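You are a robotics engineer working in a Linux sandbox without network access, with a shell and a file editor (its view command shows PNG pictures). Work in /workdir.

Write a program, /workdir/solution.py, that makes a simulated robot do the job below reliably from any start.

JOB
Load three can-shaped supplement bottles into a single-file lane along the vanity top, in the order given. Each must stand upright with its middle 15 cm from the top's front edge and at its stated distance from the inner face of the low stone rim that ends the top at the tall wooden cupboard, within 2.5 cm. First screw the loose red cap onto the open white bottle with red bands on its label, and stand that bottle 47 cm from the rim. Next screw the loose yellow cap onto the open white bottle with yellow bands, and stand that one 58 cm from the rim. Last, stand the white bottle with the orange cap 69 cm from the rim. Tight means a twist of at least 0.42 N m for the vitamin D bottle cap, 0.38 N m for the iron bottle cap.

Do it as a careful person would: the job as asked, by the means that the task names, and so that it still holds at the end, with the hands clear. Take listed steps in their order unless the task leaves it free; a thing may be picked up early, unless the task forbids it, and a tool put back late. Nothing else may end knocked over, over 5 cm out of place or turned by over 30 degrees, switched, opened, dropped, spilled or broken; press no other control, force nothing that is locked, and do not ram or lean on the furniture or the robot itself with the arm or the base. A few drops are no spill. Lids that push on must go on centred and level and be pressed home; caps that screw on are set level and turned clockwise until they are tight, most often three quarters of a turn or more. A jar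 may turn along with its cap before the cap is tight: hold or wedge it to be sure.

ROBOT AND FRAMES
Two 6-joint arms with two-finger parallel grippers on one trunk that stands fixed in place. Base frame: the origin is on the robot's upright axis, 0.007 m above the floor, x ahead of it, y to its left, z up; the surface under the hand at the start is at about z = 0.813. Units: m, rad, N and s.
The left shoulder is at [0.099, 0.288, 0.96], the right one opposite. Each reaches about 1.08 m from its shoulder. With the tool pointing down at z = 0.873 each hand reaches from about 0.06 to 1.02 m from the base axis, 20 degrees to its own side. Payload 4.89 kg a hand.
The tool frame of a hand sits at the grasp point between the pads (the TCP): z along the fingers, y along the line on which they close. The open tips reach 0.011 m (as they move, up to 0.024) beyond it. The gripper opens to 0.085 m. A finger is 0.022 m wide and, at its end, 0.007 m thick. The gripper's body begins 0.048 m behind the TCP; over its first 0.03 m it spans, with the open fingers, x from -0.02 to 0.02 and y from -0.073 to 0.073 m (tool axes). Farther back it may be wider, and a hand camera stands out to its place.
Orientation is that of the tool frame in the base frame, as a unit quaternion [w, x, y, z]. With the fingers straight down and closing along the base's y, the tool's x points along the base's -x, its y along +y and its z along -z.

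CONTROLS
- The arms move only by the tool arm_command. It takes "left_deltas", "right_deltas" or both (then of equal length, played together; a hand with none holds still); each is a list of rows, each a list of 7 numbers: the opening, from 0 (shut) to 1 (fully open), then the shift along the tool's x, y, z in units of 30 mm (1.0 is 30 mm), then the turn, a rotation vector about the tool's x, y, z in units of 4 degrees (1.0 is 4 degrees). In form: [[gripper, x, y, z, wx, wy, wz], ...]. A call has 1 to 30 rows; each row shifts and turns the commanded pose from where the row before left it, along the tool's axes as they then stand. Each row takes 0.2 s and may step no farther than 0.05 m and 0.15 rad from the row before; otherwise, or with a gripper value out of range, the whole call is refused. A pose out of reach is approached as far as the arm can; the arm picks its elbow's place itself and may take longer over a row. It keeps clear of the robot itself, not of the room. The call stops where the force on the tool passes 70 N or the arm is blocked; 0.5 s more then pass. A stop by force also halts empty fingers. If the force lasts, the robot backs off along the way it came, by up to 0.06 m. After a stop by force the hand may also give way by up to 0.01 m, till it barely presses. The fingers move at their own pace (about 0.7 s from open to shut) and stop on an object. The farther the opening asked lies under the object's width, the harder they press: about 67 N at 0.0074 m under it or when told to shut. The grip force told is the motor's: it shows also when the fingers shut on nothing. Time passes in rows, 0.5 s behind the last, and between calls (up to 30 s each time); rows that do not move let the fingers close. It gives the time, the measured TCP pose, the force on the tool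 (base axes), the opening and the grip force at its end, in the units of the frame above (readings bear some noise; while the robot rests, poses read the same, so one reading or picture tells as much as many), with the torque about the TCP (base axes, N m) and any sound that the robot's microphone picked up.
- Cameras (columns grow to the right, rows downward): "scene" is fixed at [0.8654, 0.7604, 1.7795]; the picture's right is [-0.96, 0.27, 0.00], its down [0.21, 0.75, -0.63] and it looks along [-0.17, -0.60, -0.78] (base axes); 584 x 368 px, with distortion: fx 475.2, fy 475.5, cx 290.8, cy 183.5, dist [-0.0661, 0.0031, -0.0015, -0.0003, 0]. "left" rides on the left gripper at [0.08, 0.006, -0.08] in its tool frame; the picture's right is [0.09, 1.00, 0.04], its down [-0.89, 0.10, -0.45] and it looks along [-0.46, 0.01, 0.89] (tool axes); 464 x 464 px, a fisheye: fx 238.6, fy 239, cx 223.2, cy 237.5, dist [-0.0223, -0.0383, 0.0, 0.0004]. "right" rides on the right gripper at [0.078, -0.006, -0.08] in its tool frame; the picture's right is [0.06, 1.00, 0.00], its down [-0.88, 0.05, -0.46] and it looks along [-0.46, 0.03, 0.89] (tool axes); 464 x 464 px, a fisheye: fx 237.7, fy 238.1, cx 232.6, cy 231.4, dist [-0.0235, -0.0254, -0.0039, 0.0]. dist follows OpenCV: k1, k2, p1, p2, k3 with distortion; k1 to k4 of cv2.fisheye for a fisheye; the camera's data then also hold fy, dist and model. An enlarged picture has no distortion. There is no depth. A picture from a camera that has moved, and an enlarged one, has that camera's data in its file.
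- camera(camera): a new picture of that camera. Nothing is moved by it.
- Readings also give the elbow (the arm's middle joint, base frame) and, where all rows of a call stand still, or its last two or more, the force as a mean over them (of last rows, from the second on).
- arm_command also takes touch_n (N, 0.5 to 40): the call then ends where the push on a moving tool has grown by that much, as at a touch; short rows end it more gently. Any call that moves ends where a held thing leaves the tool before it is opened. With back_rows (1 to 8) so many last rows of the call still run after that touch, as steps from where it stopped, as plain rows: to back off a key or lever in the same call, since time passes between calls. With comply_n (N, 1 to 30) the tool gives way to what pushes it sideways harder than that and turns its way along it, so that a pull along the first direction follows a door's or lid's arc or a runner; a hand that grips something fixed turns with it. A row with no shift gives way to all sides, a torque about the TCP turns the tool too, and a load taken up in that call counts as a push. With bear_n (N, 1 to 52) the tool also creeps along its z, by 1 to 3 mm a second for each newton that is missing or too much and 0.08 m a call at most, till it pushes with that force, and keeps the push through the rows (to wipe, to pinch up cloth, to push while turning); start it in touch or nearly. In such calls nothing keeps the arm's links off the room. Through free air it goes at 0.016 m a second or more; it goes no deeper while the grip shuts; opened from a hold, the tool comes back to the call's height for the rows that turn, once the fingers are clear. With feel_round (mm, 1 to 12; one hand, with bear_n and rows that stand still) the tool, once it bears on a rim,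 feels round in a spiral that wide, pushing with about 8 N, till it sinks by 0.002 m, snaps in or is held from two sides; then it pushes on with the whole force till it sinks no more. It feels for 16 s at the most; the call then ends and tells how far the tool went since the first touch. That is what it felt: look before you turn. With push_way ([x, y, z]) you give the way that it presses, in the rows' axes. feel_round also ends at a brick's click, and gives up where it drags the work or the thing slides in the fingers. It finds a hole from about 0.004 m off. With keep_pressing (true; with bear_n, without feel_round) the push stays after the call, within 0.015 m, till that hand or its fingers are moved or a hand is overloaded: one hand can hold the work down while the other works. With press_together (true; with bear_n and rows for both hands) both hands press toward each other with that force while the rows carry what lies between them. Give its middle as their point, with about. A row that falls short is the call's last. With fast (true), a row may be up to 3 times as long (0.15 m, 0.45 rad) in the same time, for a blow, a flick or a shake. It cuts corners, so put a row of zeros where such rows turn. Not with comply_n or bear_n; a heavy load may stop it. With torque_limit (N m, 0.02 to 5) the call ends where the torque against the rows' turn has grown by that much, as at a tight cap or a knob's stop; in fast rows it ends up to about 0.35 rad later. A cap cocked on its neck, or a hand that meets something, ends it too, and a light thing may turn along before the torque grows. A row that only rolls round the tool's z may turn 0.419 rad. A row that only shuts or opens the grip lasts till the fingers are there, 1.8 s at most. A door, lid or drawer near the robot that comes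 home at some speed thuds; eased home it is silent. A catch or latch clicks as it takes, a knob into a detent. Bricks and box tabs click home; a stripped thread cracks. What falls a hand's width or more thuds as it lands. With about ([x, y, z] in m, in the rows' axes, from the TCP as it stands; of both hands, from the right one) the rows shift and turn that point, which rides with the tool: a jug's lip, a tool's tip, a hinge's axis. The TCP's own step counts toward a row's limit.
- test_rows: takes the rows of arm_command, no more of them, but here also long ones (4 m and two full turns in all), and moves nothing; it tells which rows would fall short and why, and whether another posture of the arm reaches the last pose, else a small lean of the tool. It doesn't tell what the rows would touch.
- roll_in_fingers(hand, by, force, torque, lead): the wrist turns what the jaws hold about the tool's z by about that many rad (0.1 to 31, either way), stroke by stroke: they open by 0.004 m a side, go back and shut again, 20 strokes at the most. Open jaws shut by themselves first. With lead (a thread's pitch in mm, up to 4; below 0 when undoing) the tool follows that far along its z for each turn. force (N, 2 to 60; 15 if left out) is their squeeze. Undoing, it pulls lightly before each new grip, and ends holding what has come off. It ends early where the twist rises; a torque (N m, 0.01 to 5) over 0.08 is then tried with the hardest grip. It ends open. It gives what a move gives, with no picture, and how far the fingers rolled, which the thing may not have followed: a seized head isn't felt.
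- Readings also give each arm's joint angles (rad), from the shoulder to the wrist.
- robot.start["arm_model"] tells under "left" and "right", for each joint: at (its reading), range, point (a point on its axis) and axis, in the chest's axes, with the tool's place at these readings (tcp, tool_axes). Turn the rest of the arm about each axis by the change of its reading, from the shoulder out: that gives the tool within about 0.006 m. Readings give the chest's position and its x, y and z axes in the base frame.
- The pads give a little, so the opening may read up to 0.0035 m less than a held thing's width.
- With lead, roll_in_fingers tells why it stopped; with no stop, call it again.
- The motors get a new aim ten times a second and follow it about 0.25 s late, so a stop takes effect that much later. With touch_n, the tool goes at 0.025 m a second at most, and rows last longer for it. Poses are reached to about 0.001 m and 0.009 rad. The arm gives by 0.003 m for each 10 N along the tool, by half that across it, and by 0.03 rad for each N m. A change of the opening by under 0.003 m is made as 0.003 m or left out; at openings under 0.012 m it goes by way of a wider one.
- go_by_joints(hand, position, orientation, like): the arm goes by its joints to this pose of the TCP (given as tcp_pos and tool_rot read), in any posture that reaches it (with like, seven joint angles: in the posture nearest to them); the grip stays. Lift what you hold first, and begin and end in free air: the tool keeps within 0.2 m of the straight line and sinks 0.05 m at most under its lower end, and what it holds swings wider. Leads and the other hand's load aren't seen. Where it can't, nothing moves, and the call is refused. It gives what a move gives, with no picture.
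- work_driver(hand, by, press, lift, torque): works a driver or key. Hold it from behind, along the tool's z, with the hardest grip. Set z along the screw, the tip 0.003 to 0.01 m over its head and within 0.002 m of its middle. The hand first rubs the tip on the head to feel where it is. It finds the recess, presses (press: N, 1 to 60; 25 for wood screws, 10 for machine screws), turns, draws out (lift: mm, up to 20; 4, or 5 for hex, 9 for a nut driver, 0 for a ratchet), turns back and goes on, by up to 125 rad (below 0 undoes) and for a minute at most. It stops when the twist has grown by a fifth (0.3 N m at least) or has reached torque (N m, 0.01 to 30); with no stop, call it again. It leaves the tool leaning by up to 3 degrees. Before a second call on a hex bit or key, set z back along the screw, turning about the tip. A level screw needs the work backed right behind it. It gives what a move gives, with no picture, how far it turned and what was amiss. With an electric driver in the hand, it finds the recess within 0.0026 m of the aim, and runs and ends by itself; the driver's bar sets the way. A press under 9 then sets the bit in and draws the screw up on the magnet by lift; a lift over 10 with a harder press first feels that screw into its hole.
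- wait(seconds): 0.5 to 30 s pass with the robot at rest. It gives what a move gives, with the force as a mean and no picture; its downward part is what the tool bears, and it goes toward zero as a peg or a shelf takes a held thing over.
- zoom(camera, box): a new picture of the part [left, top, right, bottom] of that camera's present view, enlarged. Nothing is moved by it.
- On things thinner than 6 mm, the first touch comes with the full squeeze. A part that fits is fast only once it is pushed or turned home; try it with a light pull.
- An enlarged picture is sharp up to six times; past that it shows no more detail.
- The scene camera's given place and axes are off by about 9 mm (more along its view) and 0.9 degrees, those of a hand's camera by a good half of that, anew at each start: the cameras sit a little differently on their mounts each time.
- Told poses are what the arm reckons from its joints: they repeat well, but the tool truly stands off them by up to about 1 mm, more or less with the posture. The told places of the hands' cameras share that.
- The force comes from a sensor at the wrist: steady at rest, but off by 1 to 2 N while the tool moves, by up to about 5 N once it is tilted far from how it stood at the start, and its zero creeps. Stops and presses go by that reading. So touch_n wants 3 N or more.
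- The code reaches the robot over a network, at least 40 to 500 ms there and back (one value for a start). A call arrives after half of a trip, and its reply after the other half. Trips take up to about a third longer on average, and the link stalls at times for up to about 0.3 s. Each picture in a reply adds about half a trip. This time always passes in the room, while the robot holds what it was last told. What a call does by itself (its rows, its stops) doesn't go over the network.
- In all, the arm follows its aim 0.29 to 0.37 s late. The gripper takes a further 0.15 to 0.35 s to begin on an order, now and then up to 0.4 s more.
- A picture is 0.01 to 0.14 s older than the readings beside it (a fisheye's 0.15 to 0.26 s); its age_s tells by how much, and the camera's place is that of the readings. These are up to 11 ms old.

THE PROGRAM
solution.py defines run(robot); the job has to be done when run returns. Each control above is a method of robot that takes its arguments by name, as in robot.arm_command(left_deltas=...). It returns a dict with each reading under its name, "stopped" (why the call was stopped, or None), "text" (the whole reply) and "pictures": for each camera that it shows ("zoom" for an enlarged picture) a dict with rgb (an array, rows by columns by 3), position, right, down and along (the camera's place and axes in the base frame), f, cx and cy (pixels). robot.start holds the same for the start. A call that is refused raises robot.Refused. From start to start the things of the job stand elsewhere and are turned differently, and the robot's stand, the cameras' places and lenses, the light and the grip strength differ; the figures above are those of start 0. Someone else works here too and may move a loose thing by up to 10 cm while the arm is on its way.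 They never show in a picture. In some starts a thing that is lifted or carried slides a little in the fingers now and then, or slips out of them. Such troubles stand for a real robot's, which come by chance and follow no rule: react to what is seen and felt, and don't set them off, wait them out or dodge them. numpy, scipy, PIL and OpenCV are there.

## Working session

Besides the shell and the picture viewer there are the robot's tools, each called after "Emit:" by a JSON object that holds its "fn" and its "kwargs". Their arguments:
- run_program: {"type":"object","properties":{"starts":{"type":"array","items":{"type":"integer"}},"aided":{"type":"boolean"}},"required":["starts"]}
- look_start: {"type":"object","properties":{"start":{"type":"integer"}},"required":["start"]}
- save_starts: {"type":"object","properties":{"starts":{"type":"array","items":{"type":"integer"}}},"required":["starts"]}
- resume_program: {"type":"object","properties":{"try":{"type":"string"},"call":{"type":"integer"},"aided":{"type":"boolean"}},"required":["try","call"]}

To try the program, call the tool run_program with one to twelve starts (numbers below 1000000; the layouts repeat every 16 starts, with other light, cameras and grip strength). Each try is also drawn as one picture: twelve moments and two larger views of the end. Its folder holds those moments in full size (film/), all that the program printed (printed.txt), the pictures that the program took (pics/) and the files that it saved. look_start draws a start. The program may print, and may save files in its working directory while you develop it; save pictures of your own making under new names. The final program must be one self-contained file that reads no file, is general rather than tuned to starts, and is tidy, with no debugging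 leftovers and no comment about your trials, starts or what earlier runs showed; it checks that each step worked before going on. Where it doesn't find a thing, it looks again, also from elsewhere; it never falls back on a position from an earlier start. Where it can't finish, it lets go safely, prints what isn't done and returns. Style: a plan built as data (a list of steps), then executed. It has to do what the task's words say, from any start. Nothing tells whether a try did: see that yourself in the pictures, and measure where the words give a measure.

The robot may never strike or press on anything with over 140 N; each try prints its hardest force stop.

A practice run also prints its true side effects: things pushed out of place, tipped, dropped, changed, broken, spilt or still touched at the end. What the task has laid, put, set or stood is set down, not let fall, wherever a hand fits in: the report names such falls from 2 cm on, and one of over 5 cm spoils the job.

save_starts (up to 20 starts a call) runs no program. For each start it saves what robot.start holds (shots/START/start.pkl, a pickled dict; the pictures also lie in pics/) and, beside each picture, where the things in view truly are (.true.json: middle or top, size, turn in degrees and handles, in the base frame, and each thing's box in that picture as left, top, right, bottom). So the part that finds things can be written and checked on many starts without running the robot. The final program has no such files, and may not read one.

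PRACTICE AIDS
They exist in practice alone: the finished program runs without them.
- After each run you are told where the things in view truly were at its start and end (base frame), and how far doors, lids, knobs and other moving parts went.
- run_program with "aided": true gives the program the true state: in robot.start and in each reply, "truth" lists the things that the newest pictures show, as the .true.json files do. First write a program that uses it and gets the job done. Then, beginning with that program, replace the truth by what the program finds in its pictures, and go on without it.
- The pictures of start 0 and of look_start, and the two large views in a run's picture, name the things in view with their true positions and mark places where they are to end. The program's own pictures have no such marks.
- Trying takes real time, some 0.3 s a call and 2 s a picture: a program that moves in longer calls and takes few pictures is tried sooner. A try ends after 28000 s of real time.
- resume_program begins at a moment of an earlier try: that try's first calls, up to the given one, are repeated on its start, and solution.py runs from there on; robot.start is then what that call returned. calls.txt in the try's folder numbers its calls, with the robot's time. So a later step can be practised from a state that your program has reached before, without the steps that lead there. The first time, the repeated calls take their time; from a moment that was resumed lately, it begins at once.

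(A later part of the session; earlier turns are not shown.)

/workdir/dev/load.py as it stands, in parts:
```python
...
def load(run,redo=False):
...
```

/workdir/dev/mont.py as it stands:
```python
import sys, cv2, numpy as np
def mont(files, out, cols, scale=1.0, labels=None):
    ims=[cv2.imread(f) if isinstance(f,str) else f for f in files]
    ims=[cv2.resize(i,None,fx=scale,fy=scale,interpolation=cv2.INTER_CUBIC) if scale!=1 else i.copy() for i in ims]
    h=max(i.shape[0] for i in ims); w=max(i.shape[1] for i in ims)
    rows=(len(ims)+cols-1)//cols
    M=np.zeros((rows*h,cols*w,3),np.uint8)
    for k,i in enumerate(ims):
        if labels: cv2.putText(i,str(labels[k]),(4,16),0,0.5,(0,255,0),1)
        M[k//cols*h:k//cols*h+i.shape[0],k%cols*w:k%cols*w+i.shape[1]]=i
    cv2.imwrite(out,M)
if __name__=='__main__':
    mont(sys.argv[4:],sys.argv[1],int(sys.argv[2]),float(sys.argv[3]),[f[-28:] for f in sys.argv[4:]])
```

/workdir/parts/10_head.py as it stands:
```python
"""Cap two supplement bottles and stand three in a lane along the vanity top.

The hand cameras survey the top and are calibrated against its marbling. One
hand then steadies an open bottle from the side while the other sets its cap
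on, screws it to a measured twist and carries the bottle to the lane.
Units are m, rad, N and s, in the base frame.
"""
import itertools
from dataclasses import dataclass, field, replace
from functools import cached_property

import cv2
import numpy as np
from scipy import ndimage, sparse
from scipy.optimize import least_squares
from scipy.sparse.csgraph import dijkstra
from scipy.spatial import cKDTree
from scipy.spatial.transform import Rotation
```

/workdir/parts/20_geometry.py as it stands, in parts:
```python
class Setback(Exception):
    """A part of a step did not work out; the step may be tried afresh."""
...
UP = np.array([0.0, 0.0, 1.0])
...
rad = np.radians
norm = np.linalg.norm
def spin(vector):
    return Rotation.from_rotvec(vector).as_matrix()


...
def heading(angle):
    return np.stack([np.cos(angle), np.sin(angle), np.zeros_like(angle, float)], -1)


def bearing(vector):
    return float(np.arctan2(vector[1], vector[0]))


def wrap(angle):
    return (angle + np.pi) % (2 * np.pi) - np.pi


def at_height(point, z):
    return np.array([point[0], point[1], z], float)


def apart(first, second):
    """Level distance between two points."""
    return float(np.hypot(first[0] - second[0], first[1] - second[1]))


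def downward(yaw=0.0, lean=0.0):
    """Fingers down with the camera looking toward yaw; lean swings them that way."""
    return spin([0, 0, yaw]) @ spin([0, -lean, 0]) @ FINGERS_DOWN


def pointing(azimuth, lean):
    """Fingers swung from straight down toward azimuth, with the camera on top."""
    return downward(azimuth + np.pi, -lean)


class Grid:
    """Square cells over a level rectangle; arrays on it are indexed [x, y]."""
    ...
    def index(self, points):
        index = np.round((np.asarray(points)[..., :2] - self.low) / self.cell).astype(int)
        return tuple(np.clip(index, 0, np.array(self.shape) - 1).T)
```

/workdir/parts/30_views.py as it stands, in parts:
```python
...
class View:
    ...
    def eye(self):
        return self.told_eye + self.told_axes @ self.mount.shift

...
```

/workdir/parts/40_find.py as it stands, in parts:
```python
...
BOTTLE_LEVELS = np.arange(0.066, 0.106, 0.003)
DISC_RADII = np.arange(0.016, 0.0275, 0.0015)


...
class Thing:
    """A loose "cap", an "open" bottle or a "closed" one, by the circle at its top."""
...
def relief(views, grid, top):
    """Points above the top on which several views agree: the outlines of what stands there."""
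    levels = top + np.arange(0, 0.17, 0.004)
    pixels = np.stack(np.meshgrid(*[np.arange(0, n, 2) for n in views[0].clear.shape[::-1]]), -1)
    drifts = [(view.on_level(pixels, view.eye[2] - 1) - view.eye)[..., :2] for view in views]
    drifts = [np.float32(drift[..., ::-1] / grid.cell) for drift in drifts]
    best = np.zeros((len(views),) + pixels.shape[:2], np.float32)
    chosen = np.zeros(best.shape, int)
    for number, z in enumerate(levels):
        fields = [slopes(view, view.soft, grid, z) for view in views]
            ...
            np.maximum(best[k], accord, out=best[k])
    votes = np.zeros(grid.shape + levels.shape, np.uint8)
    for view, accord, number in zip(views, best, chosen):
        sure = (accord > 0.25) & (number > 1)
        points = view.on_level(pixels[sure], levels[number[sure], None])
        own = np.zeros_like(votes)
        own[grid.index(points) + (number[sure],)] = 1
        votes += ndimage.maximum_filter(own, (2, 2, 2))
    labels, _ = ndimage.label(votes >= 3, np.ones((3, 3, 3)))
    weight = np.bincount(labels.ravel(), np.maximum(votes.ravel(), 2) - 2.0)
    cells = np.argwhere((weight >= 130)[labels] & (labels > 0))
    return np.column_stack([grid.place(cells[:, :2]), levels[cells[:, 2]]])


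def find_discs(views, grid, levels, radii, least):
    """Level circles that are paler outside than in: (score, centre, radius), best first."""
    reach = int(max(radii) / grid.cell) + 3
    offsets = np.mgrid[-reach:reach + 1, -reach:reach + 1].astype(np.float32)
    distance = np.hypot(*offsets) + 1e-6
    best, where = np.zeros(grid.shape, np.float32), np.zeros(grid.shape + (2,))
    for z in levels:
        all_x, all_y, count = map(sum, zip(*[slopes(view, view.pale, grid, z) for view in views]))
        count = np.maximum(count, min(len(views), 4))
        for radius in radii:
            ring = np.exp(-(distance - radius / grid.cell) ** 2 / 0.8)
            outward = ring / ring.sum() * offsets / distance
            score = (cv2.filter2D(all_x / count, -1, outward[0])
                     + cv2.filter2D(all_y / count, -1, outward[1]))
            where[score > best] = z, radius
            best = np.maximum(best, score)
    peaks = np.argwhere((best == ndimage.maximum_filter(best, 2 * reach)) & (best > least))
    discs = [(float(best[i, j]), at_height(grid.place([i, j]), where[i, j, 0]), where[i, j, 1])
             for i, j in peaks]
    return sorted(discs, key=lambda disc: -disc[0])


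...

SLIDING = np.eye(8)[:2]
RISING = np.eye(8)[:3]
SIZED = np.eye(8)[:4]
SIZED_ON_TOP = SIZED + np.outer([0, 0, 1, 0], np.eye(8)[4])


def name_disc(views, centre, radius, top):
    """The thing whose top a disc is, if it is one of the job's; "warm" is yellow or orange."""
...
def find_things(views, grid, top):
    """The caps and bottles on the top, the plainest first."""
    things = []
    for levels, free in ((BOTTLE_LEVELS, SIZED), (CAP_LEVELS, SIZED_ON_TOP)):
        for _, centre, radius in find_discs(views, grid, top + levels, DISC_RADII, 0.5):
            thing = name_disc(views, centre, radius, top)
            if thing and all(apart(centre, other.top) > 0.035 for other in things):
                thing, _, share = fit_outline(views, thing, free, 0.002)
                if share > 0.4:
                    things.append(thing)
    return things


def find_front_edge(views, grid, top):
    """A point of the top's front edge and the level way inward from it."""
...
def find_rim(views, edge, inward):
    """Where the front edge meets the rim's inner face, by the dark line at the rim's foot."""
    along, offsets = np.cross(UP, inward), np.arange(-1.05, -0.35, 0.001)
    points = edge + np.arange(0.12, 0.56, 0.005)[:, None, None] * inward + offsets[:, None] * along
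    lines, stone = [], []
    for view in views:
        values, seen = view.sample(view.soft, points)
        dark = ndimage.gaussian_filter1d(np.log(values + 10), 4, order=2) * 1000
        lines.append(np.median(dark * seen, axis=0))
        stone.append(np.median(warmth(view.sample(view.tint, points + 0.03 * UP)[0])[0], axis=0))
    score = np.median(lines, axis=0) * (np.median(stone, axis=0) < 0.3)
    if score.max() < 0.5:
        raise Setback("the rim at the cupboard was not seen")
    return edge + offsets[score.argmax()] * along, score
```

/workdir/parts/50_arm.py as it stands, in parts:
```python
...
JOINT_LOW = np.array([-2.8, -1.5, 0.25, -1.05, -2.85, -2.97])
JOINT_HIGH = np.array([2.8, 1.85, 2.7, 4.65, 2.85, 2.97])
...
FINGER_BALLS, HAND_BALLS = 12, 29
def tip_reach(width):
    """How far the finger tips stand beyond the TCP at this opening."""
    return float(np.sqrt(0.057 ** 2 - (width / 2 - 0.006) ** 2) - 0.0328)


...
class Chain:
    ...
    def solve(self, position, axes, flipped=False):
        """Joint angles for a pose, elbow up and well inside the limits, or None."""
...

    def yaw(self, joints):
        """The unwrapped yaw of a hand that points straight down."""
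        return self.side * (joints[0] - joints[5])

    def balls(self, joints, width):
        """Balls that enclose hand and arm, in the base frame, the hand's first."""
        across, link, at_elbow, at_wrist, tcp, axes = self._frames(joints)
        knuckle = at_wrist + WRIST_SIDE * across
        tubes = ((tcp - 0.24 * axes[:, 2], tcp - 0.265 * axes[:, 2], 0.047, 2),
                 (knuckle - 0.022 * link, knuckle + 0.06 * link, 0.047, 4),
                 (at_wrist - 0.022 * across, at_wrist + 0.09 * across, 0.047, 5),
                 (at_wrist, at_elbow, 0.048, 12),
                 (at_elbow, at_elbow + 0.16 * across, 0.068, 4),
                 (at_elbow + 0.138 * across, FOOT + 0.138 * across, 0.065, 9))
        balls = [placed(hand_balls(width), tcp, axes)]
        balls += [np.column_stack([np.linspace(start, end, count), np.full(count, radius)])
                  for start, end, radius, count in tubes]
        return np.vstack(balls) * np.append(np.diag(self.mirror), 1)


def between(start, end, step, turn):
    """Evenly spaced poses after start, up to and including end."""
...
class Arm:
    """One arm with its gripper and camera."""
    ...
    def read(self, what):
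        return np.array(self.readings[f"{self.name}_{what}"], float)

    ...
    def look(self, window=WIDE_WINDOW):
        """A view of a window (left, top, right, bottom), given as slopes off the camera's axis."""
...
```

```bash
cd /workdir && python - <<'E'
s=open('parts/10_head.py').read()
s=s.replace("from scipy import ndimage, sparse\n","from scipy import ndimage\n").replace("from scipy.sparse.csgraph import dijkstra\n","")
open('parts/10_head.py','w').write(s)
s=open('parts/40_find.py').read()
s=s.replace('''"""Points above the top on which several views agree: the outlines of what stands there."""''','''"""Heights over the top, cell by cell, of the outlines on which several views agree."""''')
a=s.index("    labels, _ = ndimage.label(votes >= 3"); b=s.index("def find_discs")
s=s[:a]+'''    support = np.maximum(votes, 2) - 2
    labels, _ = ndimage.label(support, np.ones((3, 3, 3)))
    support *= (np.bincount(labels.ravel(), support.ravel()) >= 130)[labels]
    groups, _ = ndimage.label(ndimage.binary_dilation(support.any(2), iterations=2))
    real = (np.bincount(groups.ravel(), support.sum(2).ravel()) >= 450)[groups]
    return real * ((support > 0) * (levels - top)).max(2)


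'''+s[b:]
s=s.replace("if share > 0.4:","if share > 0.8:").replace("return edge + offsets[score.argmax()] * along, score","return edge + offsets[score.argmax()] * along")
s=s.replace('''SLIDING = np.eye(8)[:2]
RISING = np.eye(8)[:3]
SIZED = np.eye(8)[:4]
SIZED_ON_TOP = SIZED + np.outer([0, 0, 1, 0], np.eye(8)[4])


''','')
s=s.replace('''DISC_RADII = np.arange(0.016, 0.0275, 0.0015)
''','''DISC_RADII = np.arange(0.0145, 0.0275, 0.0015)

# Ways in which an outline may change in a fit: x, y, z, radius, skirt and a tilt about x, y, z.
SLIDING = np.eye(8)[:2]
SIZED = np.eye(8)[:4]
SIZED_ON_TOP = SIZED + np.outer([0, 0, 1, 0], np.eye(8)[4])
LOOSE = np.eye(8)[[0, 1, 2, 5, 6]]
''')
open('parts/40_find.py','w').write(s)
E
cat > parts/60_room.py <<'E'


# ---------------------------------------------------------------- planning

TOP_GRID = Grid((0.38, -0.55), (1.2, 0.75), 0.0025)
SAFE_HEIGHT = 0.24
ROOMY = 0.025
TRUNK_RADIUS = 0.2
HALF_STROKE = rad(48)
HOLD_LEAN = rad(77)
YAWS = rad(np.arange(-180, 180, 15))
LEANS = rad([0, 20, 32, 44])
LIFTS = (0.015, 0.03, 0.045, 0.07, 0.1, 0.14)


@dataclass
class Grasp:
    """A hand's pose at a thing, and the way back from it to where the hand stops to look."""
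    arm: Arm
    position: np.ndarray
    axes: np.ndarray
    width: float
    back: np.ndarray
    flipped: bool = False

    @property
    def pose(self):
        return self.position, self.axes

    def way_in(self, top):
        near = self.position + self.back
        return [(at_height(near, top + SAFE_HEIGHT), self.axes), (near, self.axes), self.pose]

    def turned(self, angle):
        return replace(self, axes=spin(angle * UP) @ self.axes)

    def sweep(self, poses):
        """The arm's balls along a way, or None where the arm cannot follow it."""
        postures = []
        for start, end in zip(poses[:1] + poses, poses):
            for pose in between(start, end, 0.02, 0.2):
                joints = self.arm.chain.solve(*pose, self.flipped)
                if joints is None or postures and abs(joints - postures[-1]).max() > 0.6:
                    return None
                postures.append(joints)
        return np.array([self.arm.chain.balls(joints, self.width) for joints in postures])


def gap_between(balls, others):
    balls, others = balls.reshape(-1, 1, 4), others.reshape(-1, 4)
    return float((norm(balls[..., :3] - others[:, :3], axis=2) - balls[..., 3] - others[:, 3]).min())


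@dataclass
class Room:
    """What a survey found: the top's corner at the rim, the job's things and the other things."""
    corner: np.ndarray
    inward: np.ndarray
    things: dict
    clutter: np.ndarray

    def __post_init__(self):
        self.top = self.corner[2]
        self.clutter[(TOP_GRID.xy - self.corner[:2]) @ self.inward[:2] < 0] = 0
        for thing in self.things.values():
            self.clutter[norm(TOP_GRID.xy - thing.top[:2], axis=2) < thing.girth + 0.014] = 0
        cells, heights = TOP_GRID.xy[self.clutter > 0], self.clutter[self.clutter > 0]
        self.tree = cKDTree(np.vstack([np.column_stack([cells, self.top + heights - drop])[heights > drop]
                                       for drop in np.arange(0.004, 0.17, 0.012)]))

    def thing(self, name):
        if name not in self.things:
            raise Setback(f"the {name} was not found")
        return self.things[name]

    def lane_place(self, from_rim, from_edge):
        return self.corner + from_rim * np.cross(UP, self.inward) + from_edge * self.inward

    def gap(self, balls, but=()):
        """The room between balls and all that stands on the top but the things named."""
        if balls is None:
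            return -1.0
        balls = balls.reshape(-1, 4)
        gaps = self.tree.query(balls[:, :3], distance_upper_bound=0.15)[0]
        gaps = np.minimum(gaps, norm(balls[:, :2], axis=1) - TRUNK_RADIUS)
        for name, thing in self.things.items():
            if name not in but:
                beside = np.maximum(norm(balls[:, :2] - thing.top[:2], axis=1) - thing.girth, 0)
                gaps = np.minimum(gaps, np.hypot(beside, np.maximum(balls[:, 2] - thing.top[2], 0)))
        return float((gaps - balls[:, 3]).min())

    def open_ground(self, height, but):
        """For each cell, how far it is to anything taller than this or to the front edge."""
        taken = self.clutter > height
        taken |= (TOP_GRID.xy - self.corner[:2]) @ self.inward[:2] < 0
        for name, thing in self.things.items():
            if name not in but and thing.top[2] - self.top + 0.008 > height:
                taken |= norm(TOP_GRID.xy - thing.top[:2], axis=2) < thing.girth
        return ndimage.distance_transform_edt(~taken) * TOP_GRID.cell

    def clear_spot(self, name, avoid=()):
        """A place with room round it that both hands reach."""
        room = self.open_ground(0, [name])
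        for place in avoid:
            room = np.minimum(room, norm(TOP_GRID.xy - place[:2], axis=2) - 0.03)
        worth = np.minimum(room, 0.09) - 0.2 * norm(TOP_GRID.xy - [0.6, 0.05], axis=2)
        return at_height(TOP_GRID.xy.reshape(-1, 2)[worth.argmax()], self.top)

    def route(self, name, goal, lift):
        """Places on the top by which a thing, lifted so high, gets to a goal, or None."""
        thing, ground = self.things[name], self.open_ground(lift - 0.002, [name])
        ends, bends = np.array([thing.top[:2], goal[:2]]), TOP_GRID.xy[::6, ::6].reshape(-1, 1, 2)
        parts = np.linspace(0, 1, 40)[:, None]
        points = np.hstack([end + parts * (bends - end) for end in ends])
        needed = thing.girth + 0.025
        for end in ends:
            leaving = ground[TOP_GRID.index(end)] - 0.004 + 0.25 * norm(points - end, axis=2)
            needed = np.minimum(needed, leaving)
        free = (ground[TOP_GRID.index(points)].T >= needed).all(1)
        lengths = np.where(free, norm(bends - ends, axis=2).sum(1), np.inf)
        if lengths.min() > 1.5 * apart(*ends) + 0.1:
            return None
        return [at_height(place, self.top) for place in (ends[0], bends[lengths.argmin(), 0], ends[1])]

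    def cap_grasp(self, arm, cap, yaw):
        """From above, with the closed tips just short of the cap's foot."""
        height = tip_reach(2 * cap.radius) + 0.002 - cap.skirt
        return Grasp(arm, cap.top + height * UP, downward(yaw), 2 * cap.radius + 0.018, 0.1 * UP)

    def side_grasp(self, arm, bottle, azimuth, flipped):
        """Round a bottle's body from the side, leaving its neck free."""
        position = at_height(bottle.top, self.top + 0.04) - 0.004 * heading(azimuth)
        return Grasp(arm, position, pointing(azimuth, HOLD_LEAN), 2 * bottle.girth + 0.026,
                     0.085 * UP - 0.06 * heading(azimuth), flipped)

    def body_grasp(self, arm, bottle, place, yaw, lean):
        """Over the top of a bottle that stands at place, deep onto its body."""
        axes = downward(yaw, -lean)
        return Grasp(arm, at_height(place, bottle.top[2] - 0.031 + 0.006 * np.sin(lean)), axes,
                     2 * bottle.girth + 0.022, 0.03 * UP - 0.055 * axes[:, 2])

    def entry_gap(self, grasp, name):
        return min(self.gap(grasp.sweep(grasp.way_in(self.top)), [name]), ROOMY)

    def plan_carry(self, arms, name, goal):
        """The lowest roomy way to carry a thing: grasps at both ends and the poses between."""
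        thing, pairs = self.things[name], []
        for arm, lean in itertools.product(arms, LEANS[:1] if thing.kind == "cap" else LEANS):
            ends = []
            for place in (thing.top, at_height(goal, thing.top[2])):
                grasps = [self.cap_grasp(arm, replace(thing, top=place), yaw) if thing.kind == "cap"
                          else self.body_grasp(arm, thing, place, yaw, lean) for yaw in YAWS]
                ends.append([(self.entry_gap(grasp, name), yaw, grasp)
                             for yaw, grasp in zip(YAWS, grasps)])
            for (gap_a, yaw_a, take), (gap_b, yaw_b, leave) in itertools.product(*ends):
                turn = wrap(yaw_b - yaw_a)
                if min(gap_a, gap_b) > 0.002 and abs(turn) < 2.2:
                    worth = gap_a + gap_b + min(gap_a, gap_b) - 0.015 * lean - 0.003 * abs(turn)
                    pairs.append((worth - 0.003 * take.arm.chain.strain(*take.pose), take, leave, turn))
        pairs.sort(key=lambda pair: -pair[0])
        for lift in LIFTS:
            route = self.route(name, goal, lift)
            if route is None:
                continue
            marks = np.cumsum([0] + [apart(a, b) + 1e-6 for a, b in zip(route, route[1:])])
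            parts = np.union1d(np.linspace(0, 1, 7), marks / marks[-1])
            places = np.column_stack([np.interp(parts * marks[-1], marks, own) for own in zip(*route)])
            for _, take, leave, turn in pairs[:60]:
                way = [(take.position + place - route[0] + lift * UP, take.turned(part * turn).axes)
                       for part, place in zip(parts, places)]
                closed = replace(take, width=2 * thing.girth)
                if self.gap(closed.sweep(way), [name]) > 0.008:
                    return take, way, leave
        return None

    def plan_capping(self, arms, bottle_name, cap_name):
        """The roomiest grasps to hold a bottle, to turn its cap and, if that is loose, to take it."""
        bottle, loose = self.things[bottle_name], self.things[bottle_name].kind == "open"
        cap = self.thing(cap_name) if loose else bottle
        best = (-np.inf, None)
        for (holder, turner), azimuth, flipped in itertools.product(
                itertools.permutations(arms), YAWS, (True, False)):
            hold = self.side_grasp(holder, bottle, azimuth, flipped)
            holding = hold.sweep(hold.way_in(self.top))
            gaps = [self.gap(holding, [bottle_name])]
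            if gaps[0] < 0.004 or (holding[-1, HAND_BALLS:] @ [0, 0, 1, -1]).min() < self.top + 0.02:
                continue
            turn = self.cap_grasp(turner, replace(cap, top=bottle.top), azimuth + np.pi + HALF_STROKE)
            turning = turn.sweep(turn.way_in(self.top) + [turn.turned(-2 * HALF_STROKE).pose])
            if turning is None:
                continue
            gaps += [self.gap(turning, [bottle_name]),
                     gap_between(turning, holding[-1, HAND_BALLS:]) - 0.02,
                     gap_between(turning[:, HAND_BALLS:], holding[-1]) - 0.02]
            strain = holder.chain.strain(*hold.pose, flipped) + turner.chain.strain(*turn.pose)
            for swing in rad([0, -30, 30, -60, 60, -90, 90, -120]) if loose else [0]:
                take, fetch_gaps = None, []
                if loose:
                    take = self.cap_grasp(turner, cap, azimuth + np.pi + HALF_STROKE + swing)
                    fetching = take.sweep(self.cap_way(take, turn))
                    if fetching is None:
                        continue
                    fetch_gaps = [self.gap(fetching, [cap_name]) + 0.003,
                                  gap_between(fetching, holding[-1]) + 0.003]
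                capped = np.minimum(gaps + fetch_gaps, ROOMY)
                worth = capped.min() + capped.mean() + 0.1 * min(gaps[0], 0.06)
                worth -= 0.004 * strain + 0.001 * abs(swing)
                if capped.min() > 0.004 and worth > best[0]:
                    best = worth, (hold, turn, take)
        return best[1]

    @staticmethod
    def cap_way(take, turn):
        """From a loose cap up and across to above its bottle."""
        height = turn.position[2] + 0.04
        return [take.pose] + [(at_height(grasp.position, height), grasp.axes) for grasp in (take, turn)]
E
python - <<'E'
s=open('/workdir/parts/50_arm.py').read()
a=s.index('    def yaw(self, joints):'); b=s.index('    def balls(self, joints, width):')
s=s[:a]+'''    def strain(self, position, axes, flipped=False):
        """How near a pose comes to the joints' limits or a locked wrist; 0 is at ease."""
        joints = self.solve(position, axes, flipped)
        spare = np.r_[joints - JOINT_LOW, JOINT_HIGH - joints, abs(joints[4]) - 0.3]
        return float(np.exp(-spare / 0.35).sum())

'''+s[b:]
open('/workdir/parts/50_arm.py','w').write(s)
E
cat > /tmp/rooms.py <<'E'
exec(open('/workdir/dev/load.py').read())
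out={}
for s in(5,32,2,14,9):
    V,z0,T=load(f'009_start{s}'); R=V[35:]; V=V[:35]; g=TOP_GRID
    th=find_things(V,g,z0); e,i=find_front_edge(V,g,z0); c=find_rim(R,e,i)
    out[s]=(c,i,{f"{t.colour.replace('warm','orange')} {'cap' if t.kind=='cap' else 'bottle'}":t.__dict__ for t in th},relief(V,g,z0))
pickle.dump(out,open('/workdir/dev/rooms.pkl','wb'))
E
python /tmp/rooms.py
cat > dev/plan.py <<'E'
exec(open('/workdir/dev/load.py').read())
st=pickle.load(open('/workdir/shots/0/start.pkl','rb'))
class R: start=st
arms=[Arm(R,h,dict(st)) for h in('left','right')]
def d(g):
    if g is None: return None
    z=g.axes[:,2]; y=g.axes[:,1]
    return f"{g.arm.name[0]} yaw{np.degrees(wrap(bearing(y)-np.pi/2)):.0f} lean{np.degrees(np.arccos(min(1,-z[2]))):.0f} f{int(g.flipped)} st{g.arm.chain.strain(*g.pose,g.flipped):.1f}"
for s,(c,i,th,cl) in pickle.load(open('/workdir/dev/rooms.pkl','rb')).items():
    if len(sys.argv)>1 and str(s) not in sys.argv[1:]: continue
    room=Room(c,i,{k:Thing(**t) for k,t in th.items()},cl); print('start',s,{k:np.round(t.top[:2],2).tolist() for k,t in room.things.items()})
    for col,dist in(('red',.47),('yellow',.58),('orange',.69)):
        b=col+' bottle'
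        if col!='orange':
            t=time.time();p=room.plan_capping(arms,b,col+' cap')
            print('  cap',col,p and ([d(g) for g in p],'gaps %.3f %.3f'%(room.entry_gap(p[0],b),room.entry_gap(p[2],col+' cap'))),'%.1fs'%(time.time()-t))
            cap=room.things.pop(col+' cap'); room.things[b]=replace(cap,kind='closed',top=room.things[b].top+.003*UP)
        goal=room.lane_place(dist,.15); t=time.time(); p=room.plan_carry(arms,b,goal)
        print('  carry',col,p and (d(p[0]),d(p[2]),'lift %.3f'%(p[1][0][0][2]-p[0].position[2]),'gaps %.3f %.3f'%(room.entry_gap(p[0],b),room.entry_gap(p[2],b))),'%.1fs'%(time.time()-t))
        room.things[b].top=at_height(goal,room.things[b].top[2])
E
python dev/plan.py
```

```text
start 5 {'yellow bottle': [0.57, 0.03], 'red bottle': [0.57, 0.12], 'orange bottle': [0.92, -0.12], 'yellow cap': [0.69, 0.21], 'red cap': [0.7, 0.08]}
  cap red None 0.2s
  carry red None 1.4s
  cap yellow None 0.2s
  carry yellow ('r yaw-60 lean44 f0 st0.3', 'r yaw0 lean44 f0 st0.2', 'lift 0.015', 'gaps 0.017 0.021') 1.4s
  carry orange ('r yaw-135 lean20 f0 st0.6', 'r yaw-60 lean20 f0 st0.2', 'lift 0.045', 'gaps 0.017 0.017') 1.0s
start 32 {'red bottle': [0.67, 0.35], 'orange bottle': [1.0, -0.03], 'yellow bottle': [0.53, 0.37], 'yellow cap': [0.73, 0.27], 'red cap': [0.73, 0.14]}
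  cap red None 0.1s
  carry red None 4.7s
  cap yellow None 0.2s
  carry yellow ('l yaw75 lean44 f0 st0.3', 'l yaw75 lean44 f0 st0.4', 'lift 0.015', 'gaps 0.025 0.018') 1.3s
  carry orange ('l yaw135 lean44 f0 st1.3', 'l yaw105 lean44 f0 st0.4', 'lift 0.045', 'gaps 0.005 0.021') 0.9s
start 2 {'yellow bottle': [0.62, 0.14], 'red bottle': [0.59, 0.01], 'orange bottle': [0.97, -0.21], 'yellow cap': [0.75, 0.12], 'red cap': [0.75, 0.02]}
  cap red None 0.5s
  carry red ('r yaw-60 lean44 f0 st0.3', 'r yaw-30 lean44 f0 st0.2', 'lift 0.030', 'gaps 0.020 0.025') 1.4s
  cap yellow None 0.4s
  carry yellow None 3.1s
  carry orange ('r yaw-150 lean20 f0 st0.8', 'r yaw-75 lean20 f0 st0.2', 'lift 0.045', 'gaps 0.012 0.021') 1.0s
start 14 {'yellow bottle': [0.57, 0.48], 'orange bottle': [0.99, 0.02], 'red bottle': [0.57, -0.05], 'yellow cap': [0.72, 0.32], 'red cap': [0.74, 0.2]}
  cap red None 0.4s
  carry red ('r yaw-60 lean32 f0 st0.2', 'r yaw-30 lean32 f0 st0.2', 'lift 0.030', 'gaps 0.020 0.021') 1.2s
  cap yellow None 0.1s
  carry yellow ('l yaw75 lean44 f0 st0.2', 'l yaw75 lean44 f0 st0.4', 'lift 0.030', 'gaps 0.025 0.020') 0.9s
  carry orange ('l yaw150 lean32 f0 st1.5', 'l yaw105 lean32 f0 st0.3', 'lift 0.030', 'gaps 0.010 0.021') 0.7s
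start 9 {'red bottle': [0.6, 0.24], 'yellow bottle': [0.6, 0.33], 'orange bottle': [0.92, -0.2], 'yellow cap': [0.73, 0.14], 'red cap': [0.72, 0.04]}
  cap red None 0.1s
  carry red None 1.3s
  cap yellow None 0.1s
  carry yellow None 1.4s
  carry orange ('r yaw-105 lean20 f0 st0.4', 'r yaw-75 lean20 f0 st0.2', 'lift 0.045', 'gaps 0.018 0.020') 1.1s
```

```bash
cd /workdir && cat > /tmp/t.py <<'E'
src=open('/workdir/dev/plan.py').read(); exec(src[:src.index('for s,')])
Rm=pickle.load(open('/workdir/dev/rooms.pkl','rb'))
for s in (5,32):
  c,i,th,cl=Rm[s]; room=Room(c,i,{k:Thing(**t) for k,t in th.items()},cl)
  b=room.things['red bottle']; cap=room.things['red cap']
  for (h,t),fl in itertools.product(itertools.permutations(arms),(True,False)):
    for az in YAWS:
        hold=room.side_grasp(h,b,az,fl); H=hold.sweep(hold.way_in(room.top))
        if H is None: continue
        turn=room.cap_grasp(t,replace(cap,top=b.top),az+np.pi+HALF_STROKE); Tn=turn.sweep(turn.way_in(room.top)+[turn.turned(-2*HALF_STROKE).pose])
        print(s,h.name,fl,round(np.degrees(az)),'gap %.3f low %.3f handlow %.3f'%(room.gap(H,['red bottle']),(H[-1,HAND_BALLS:]@[0,0,1,-1]).min()-room.top,(H[-1,:HAND_BALLS]@[0,0,1,-1]).min()-room.top), None if Tn is None else np.round([room.gap(Tn,['red bottle']),gap_between(Tn,H[-1,HAND_BALLS:]),gap_between(Tn[:,HAND_BALLS:],H[-1]),gap_between(Tn,H[-1])],3))
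E
python /tmp/t.py
```

```text
5 left True -135 gap -0.046 low -0.069 handlow 0.003 [-0.05   0.054  0.076  0.013]
5 left True -120 gap -0.026 low -0.065 handlow 0.003 [-0.05   0.071  0.085  0.013]
5 left True -105 gap -0.002 low -0.056 handlow 0.003 [-0.05   0.09   0.101  0.013]
5 left True -60 gap 0.008 low 0.047 handlow 0.003 [-0.05   0.111  0.138  0.013]
5 left True -45 gap -0.006 low 0.047 handlow 0.003 [-0.05   0.107  0.138  0.013]
5 left True -30 gap -0.005 low 0.047 handlow 0.003 [-0.05   0.107  0.137  0.013]
5 left True -15 gap -0.012 low 0.047 handlow 0.003 None
5 left True 0 gap -0.036 low 0.047 handlow 0.003 None
5 left True 15 gap -0.063 low 0.047 handlow 0.003 None
5 left True 30 gap -0.092 low 0.047 handlow 0.003 None
5 left True 75 gap -0.056 low -0.058 handlow 0.003 None
5 left False -150 gap -0.004 low 0.047 handlow 0.003 [-0.05   0.078  0.078  0.013]
5 left False -135 gap -0.001 low 0.047 handlow 0.003 [-0.05   0.108  0.108  0.013]
5 left False -120 gap -0.000 low 0.047 handlow 0.003 [-0.05   0.112  0.137  0.013]
5 left False -105 gap -0.002 low 0.047 handlow 0.003 [-0.05   0.114  0.138  0.013]
5 left False -60 gap 0.008 low -0.059 handlow 0.003 [-0.05   0.122  0.122  0.013]
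5 left False -45 gap 0.011 low -0.068 handlow 0.003 [-0.05   0.098  0.098  0.013]
5 left False 15 gap -0.075 low -0.067 handlow 0.003 None
5 left False 30 gap -0.092 low -0.055 handlow 0.003 None
5 left False 75 gap -0.075 low 0.047 handlow 0.003 None
5 left False 90 gap -0.042 low 0.047 handlow 0.003 None
5 right True -15 gap -0.158 low 0.047 handlow 0.003 None
5 right True 0 gap -0.132 low 0.047 handlow 0.003 None
5 right True 15 gap -0.098 low 0.047 handlow 0.003 None
5 right True 30 gap -0.067 low 0.047 handlow 0.003 None
5 right True 45 gap -0.035 low 0.047 handlow 0.003 [-0.008  0.107  0.132  0.013]
5 right True 60 gap -0.023 low 0.047 handlow 0.003 [-0.008  0.108  0.138  0.013]
5 right True 75 gap -0.027 low 0.047 handlow 0.003 [-0.008  0.111  0.138  0.013]
5 right True 90 gap -0.032 low 0.047 handlow 0.003 [-0.008  0.117  0.138  0.013]
5 right True 120 gap -0.046 low -0.038 handlow 0.003 [-0.008  0.142  0.138  0.013]
5 right False -15 gap -0.158 low -0.056 handlow 0.003 None
5 right False 0 gap -0.140 low -0.067 handlow 0.003 None
5 right False 75 gap -0.043 low -0.066 handlow 0.003 [-0.008  0.142  0.138  0.013]
5 right False 90 gap -0.038 low -0.049 handlow 0.003 [-0.008  0.142  0.138  0.013]
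5 right False 120 gap -0.021 low 0.047 handlow 0.003 [-0.008  0.121  0.138  0.013]
5 right False 135 gap -0.021 low 0.047 handlow 0.003 [-0.008  0.11   0.138  0.013]
32 left True -105 gap -0.046 low -0.067 handlow 0.003 None
32 left True -90 gap -0.001 low -0.062 handlow 0.003 None
32 left True -30 gap -0.017 low 0.047 handlow 0.003 None
32 left True -15 gap -0.043 low 0.047 handlow 0.003 None
32 left True 0 gap -0.043 low 0.047 handlow 0.003 None
32 left True 15 gap -0.018 low 0.047 handlow 0.003 None
32 left True 30 gap -0.008 low 0.047 handlow 0.003 None
32 left True 45 gap -0.002 low 0.047 handlow 0.003 None
32 left True 90 gap -0.041 low -0.046 handlow 0.003 None
32 left True 105 gap -0.022 low -0.063 handlow 0.003 None
32 left False -120 gap -0.030 low 0.047 handlow 0.003 None
32 left False -105 gap -0.017 low 0.047 handlow 0.003 None
32 left False -90 gap -0.001 low 0.047 handlow 0.003 None
32 left False -75 gap 0.005 low 0.047 handlow 0.003 None
32 left False -30 gap -0.017 low -0.065 handlow 0.003 None
32 left False 30 gap -0.008 low -0.070 handlow 0.003 None
32 left False 45 gap -0.028 low -0.064 handlow 0.003 None
32 left False 90 gap -0.000 low 0.047 handlow 0.003 None
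32 left False 105 gap 0.003 low 0.047 handlow 0.003 None
32 right True 30 gap -0.102 low 0.047 handlow 0.003 None
32 right True 45 gap -0.070 low 0.047 handlow 0.003 None
32 right True 60 gap -0.035 low 0.047 handlow 0.003 None
32 right True 75 gap -0.021 low 0.047 handlow 0.003 [0.027 0.108 0.137 0.013]
32 right False 75 gap -0.021 low -0.069 handlow 0.003 [0.027 0.142 0.137 0.013]
32 right False 90 gap -0.012 low -0.064 handlow 0.003 [0.027 0.142 0.137 0.013]
```

```bash
cd /workdir && cat >> dev/load.py <<'E'
def roompic(room):
    im=cv2.applyColorMap(np.clip(room.clutter/.16*255,0,255).astype(np.uint8),cv2.COLORMAP_TURBO); im[room.clutter==0]=200
    im[(TOP_GRID.xy-room.corner[:2])@room.inward[:2]<0]=120
    for n,t in room.things.items():
        i,j=TOP_GRID.index(t.top); cv2.circle(im,(int(j),int(i)),int(t.girth/.0025),{'r':(0,0,220),'y':(0,220,220),'o':(0,140,255)}[n[0]],-1 if t.kind!='open' else 2)
    for d in(.47,.58,.69):
        i,j=TOP_GRID.index(room.lane_place(d,.15)); cv2.drawMarker(im,(int(j),int(i)),(0,0,0),0,7)
    return im
E
cat > /tmp/t2.py <<'E'
exec(open('/workdir/dev/load.py').read())
ims=[roompic(Room(c,i,{k:Thing(**t) for k,t in th.items()},cl)) for c,i,th,cl in pickle.load(open('/workdir/dev/rooms.pkl','rb')).values()]
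ims.append(cv2.resize(cv2.imread('/workdir/start0/pics/000_scene.png'),(520,328)))
mont(ims,'/workdir/view/a.png',3,1)
E
python /tmp/t2.py; ls runs/004_start1/film
```

```text
00_0s.png
01_12s.png
02_18s.png
03_30s.png
04_42s.png
05_55s.png
06_61s.png
07_75s.png
08_87s.png
09_98s.png
10_103s.png
11_115s.png
```

View /workdir/view/a.png

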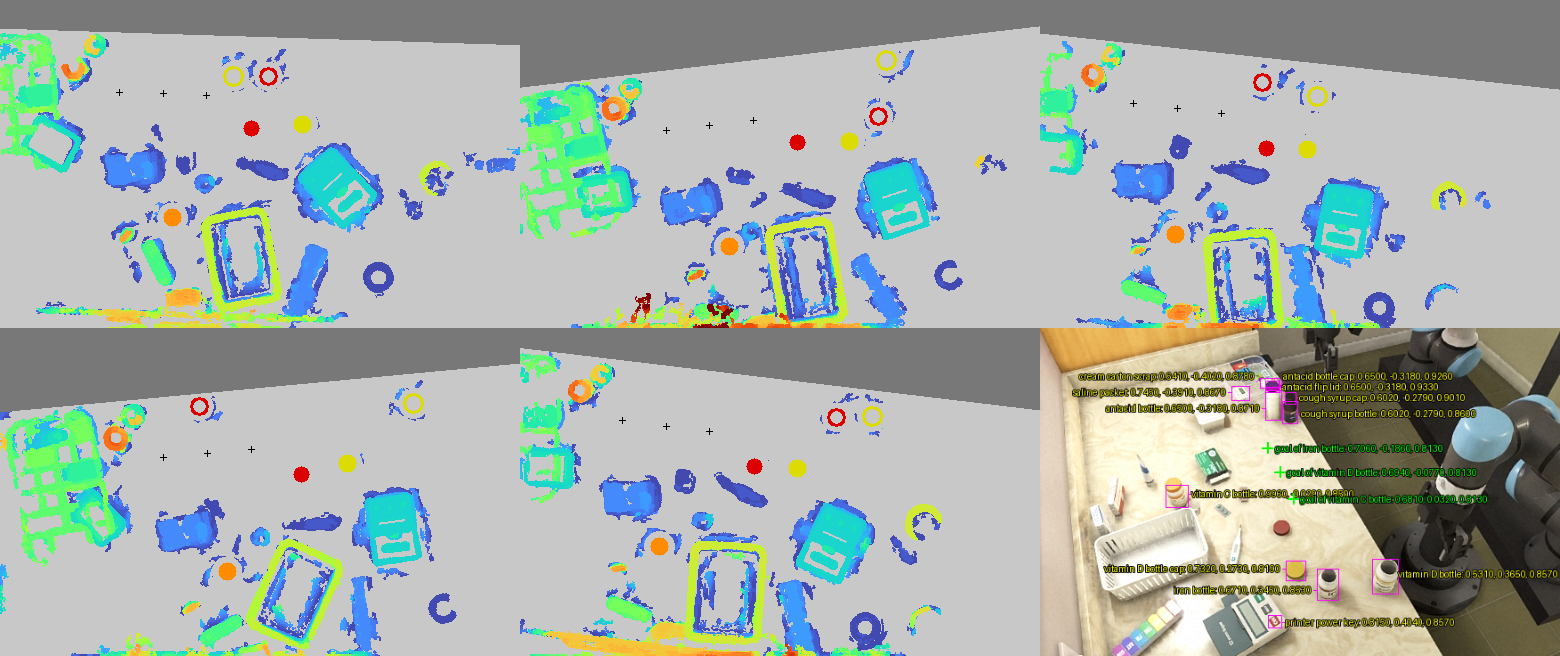

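View /workdir/runs/004_start1/film.png

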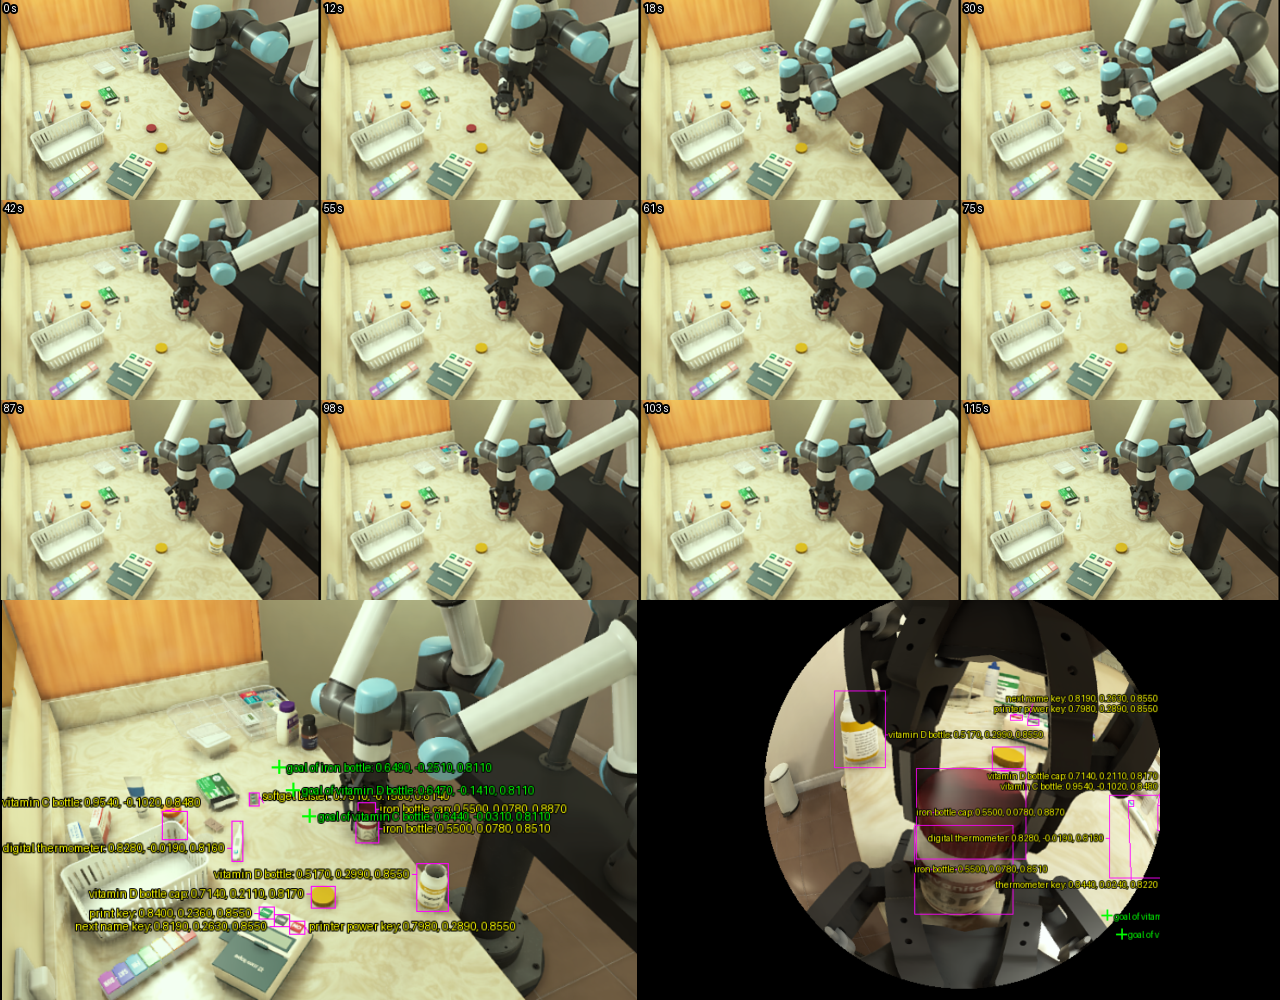

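```bash
cd /workdir && python - <<'E'
s=open('parts/60_room.py').read()
s=s.replace("TRUNK_RADIUS = 0.2\n","").replace("        gaps = np.minimum(gaps, norm(balls[:, :2], axis=1) - TRUNK_RADIUS)\n","")
s=s.replace('''        for thing in self.things.values():
            self.clutter[norm(TOP_GRID.xy - thing.top[:2], axis=2) < thing.girth + 0.014] = 0
''','''        beside = np.ones(TOP_GRID.shape)
        for thing in self.things.values():
            beside = np.minimum(beside, norm(TOP_GRID.xy - thing.top[:2], axis=2) - thing.girth)
        self.clutter[beside < 0.014] = 0
        # Shadows and reflections leave low, thin fringes round the job's things.
        solid = ndimage.binary_opening(ndimage.binary_closing(self.clutter, iterations=2), iterations=5)
        solid = ndimage.binary_dilation(solid, iterations=2)
        self.clutter[(beside < 0.075) & (self.clutter < 0.035) & ~solid] = 0
''')
s=s.replace("SAFE_HEIGHT = 0.24","SAFE_HEIGHT = 0.21")
open('parts/60_room.py','w').write(s)
E
python dev/plan.py; python /tmp/t2.py
```

```text
start 5 {'yellow bottle': [0.57, 0.03], 'red bottle': [0.57, 0.12], 'orange bottle': [0.92, -0.12], 'yellow cap': [0.69, 0.21], 'red cap': [0.7, 0.08]}
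  cap red (['l yaw150 lean77 f1 st0.4', 'r yaw-162 lean0 f0 st0.8', 'r yaw-162 lean0 f0 st1.2'], 'gaps 0.012 0.025') 0.3s
  carry red ('r yaw120 lean0 f0 st0.2', 'r yaw120 lean0 f0 st0.2', 'lift 0.030', 'gaps 0.017 0.025') 1.6s
  cap yellow (['r yaw-135 lean77 f1 st0.3', 'l yaw-87 lean0 f0 st0.1', 'l yaw-87 lean0 f0 st0.2'], 'gaps 0.025 0.023') 0.6s
  carry yellow ('r yaw30 lean0 f0 st0.1', 'r yaw30 lean0 f0 st0.2', 'lift 0.015', 'gaps 0.025 0.025') 1.2s
  carry orange ('r yaw-150 lean20 f0 st0.9', 'r yaw-120 lean20 f0 st0.4', 'lift 0.030', 'gaps 0.018 0.025') 0.8s
start 32 {'red bottle': [0.67, 0.35], 'orange bottle': [1.0, -0.03], 'yellow bottle': [0.53, 0.37], 'yellow cap': [0.73, 0.27], 'red cap': [0.73, 0.14]}
  cap red None 0.2s
  carry red ('l yaw75 lean20 f0 st0.2', 'l yaw75 lean20 f0 st0.4', 'lift 0.015', 'gaps 0.025 0.025') 1.2s
  cap yellow (['r yaw-105 lean77 f1 st0.4', 'l yaw-57 lean0 f0 st0.3', 'l yaw-147 lean0 f0 st0.4'], 'gaps 0.025 0.025') 0.3s
  carry yellow ('l yaw45 lean0 f0 st0.3', 'l yaw45 lean0 f0 st0.2', 'lift 0.015', 'gaps 0.025 0.025') 1.2s
  carry orange ('l yaw-180 lean44 f0 st1.8', 'l yaw-180 lean44 f0 st0.8', 'lift 0.045', 'gaps 0.013 0.024') 0.8s
start 2 {'yellow bottle': [0.62, 0.14], 'red bottle': [0.59, 0.01], 'orange bottle': [0.97, -0.21], 'yellow cap': [0.75, 0.12], 'red cap': [0.75, 0.02]}
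  cap red (['r yaw-135 lean77 f1 st0.3', 'l yaw-87 lean0 f0 st0.1', 'l yaw-27 lean0 f0 st0.2'], 'gaps 0.025 0.025') 0.5s
  carry red ('r yaw30 lean0 f0 st0.1', 'r yaw30 lean0 f0 st0.2', 'lift 0.015', 'gaps 0.025 0.025') 1.1s
  cap yellow (['l yaw75 lean77 f0 st0.7', 'r yaw123 lean0 f0 st0.2', 'r yaw123 lean0 f0 st0.5'], 'gaps 0.025 -1.000') 0.6s
  carry yellow ('r yaw30 lean0 f0 st0.2', 'r yaw30 lean0 f0 st0.2', 'lift 0.015', 'gaps 0.025 0.025') 1.0s
  carry orange ('r yaw-165 lean20 f0 st1.3', 'r yaw-120 lean20 f0 st0.3', 'lift 0.045', 'gaps 0.017 0.023') 0.8s
start 14 {'yellow bottle': [0.57, 0.48], 'orange bottle': [0.99, 0.02], 'red bottle': [0.57, -0.05], 'yellow cap': [0.72, 0.32], 'red cap': [0.74, 0.2]}
  cap red (['r yaw-150 lean77 f1 st0.3', 'l yaw-102 lean0 f0 st0.2', 'l yaw-102 lean0 f0 st0.2'], 'gaps 0.025 0.025') 0.7s
  carry red ('l yaw-30 lean0 f0 st0.1', 'l yaw-30 lean0 f0 st0.4', 'lift 0.015', 'gaps 0.025 0.025') 1.3s
  cap yellow None 0.1s
  carry yellow ('l yaw45 lean0 f0 st0.2', 'l yaw45 lean0 f0 st0.2', 'lift 0.015', 'gaps 0.025 0.025') 0.8s
  carry orange ('l yaw135 lean32 f0 st1.3', 'l yaw135 lean32 f0 st0.6', 'lift 0.030', 'gaps 0.014 0.025') 0.7s
start 9 {'red bottle': [0.6, 0.24], 'yellow bottle': [0.6, 0.33], 'orange bottle': [0.92, -0.2], 'yellow cap': [0.73, 0.14], 'red cap': [0.72, 0.04]}
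  cap red None 0.4s
  carry red ('r yaw60 lean0 f0 st0.4', 'r yaw60 lean0 f0 st0.2', 'lift 0.015', 'gaps 0.025 0.025') 1.1s
  cap yellow None 0.3s
  carry yellow ('l yaw45 lean0 f0 st0.2', 'l yaw45 lean0 f0 st0.3', 'lift 0.015', 'gaps 0.025 0.025') 1.1s
  carry orange ('r yaw-105 lean20 f0 st0.4', 'r yaw-120 lean20 f0 st0.4', 'lift 0.045', 'gaps 0.025 0.023') 1.0s
```

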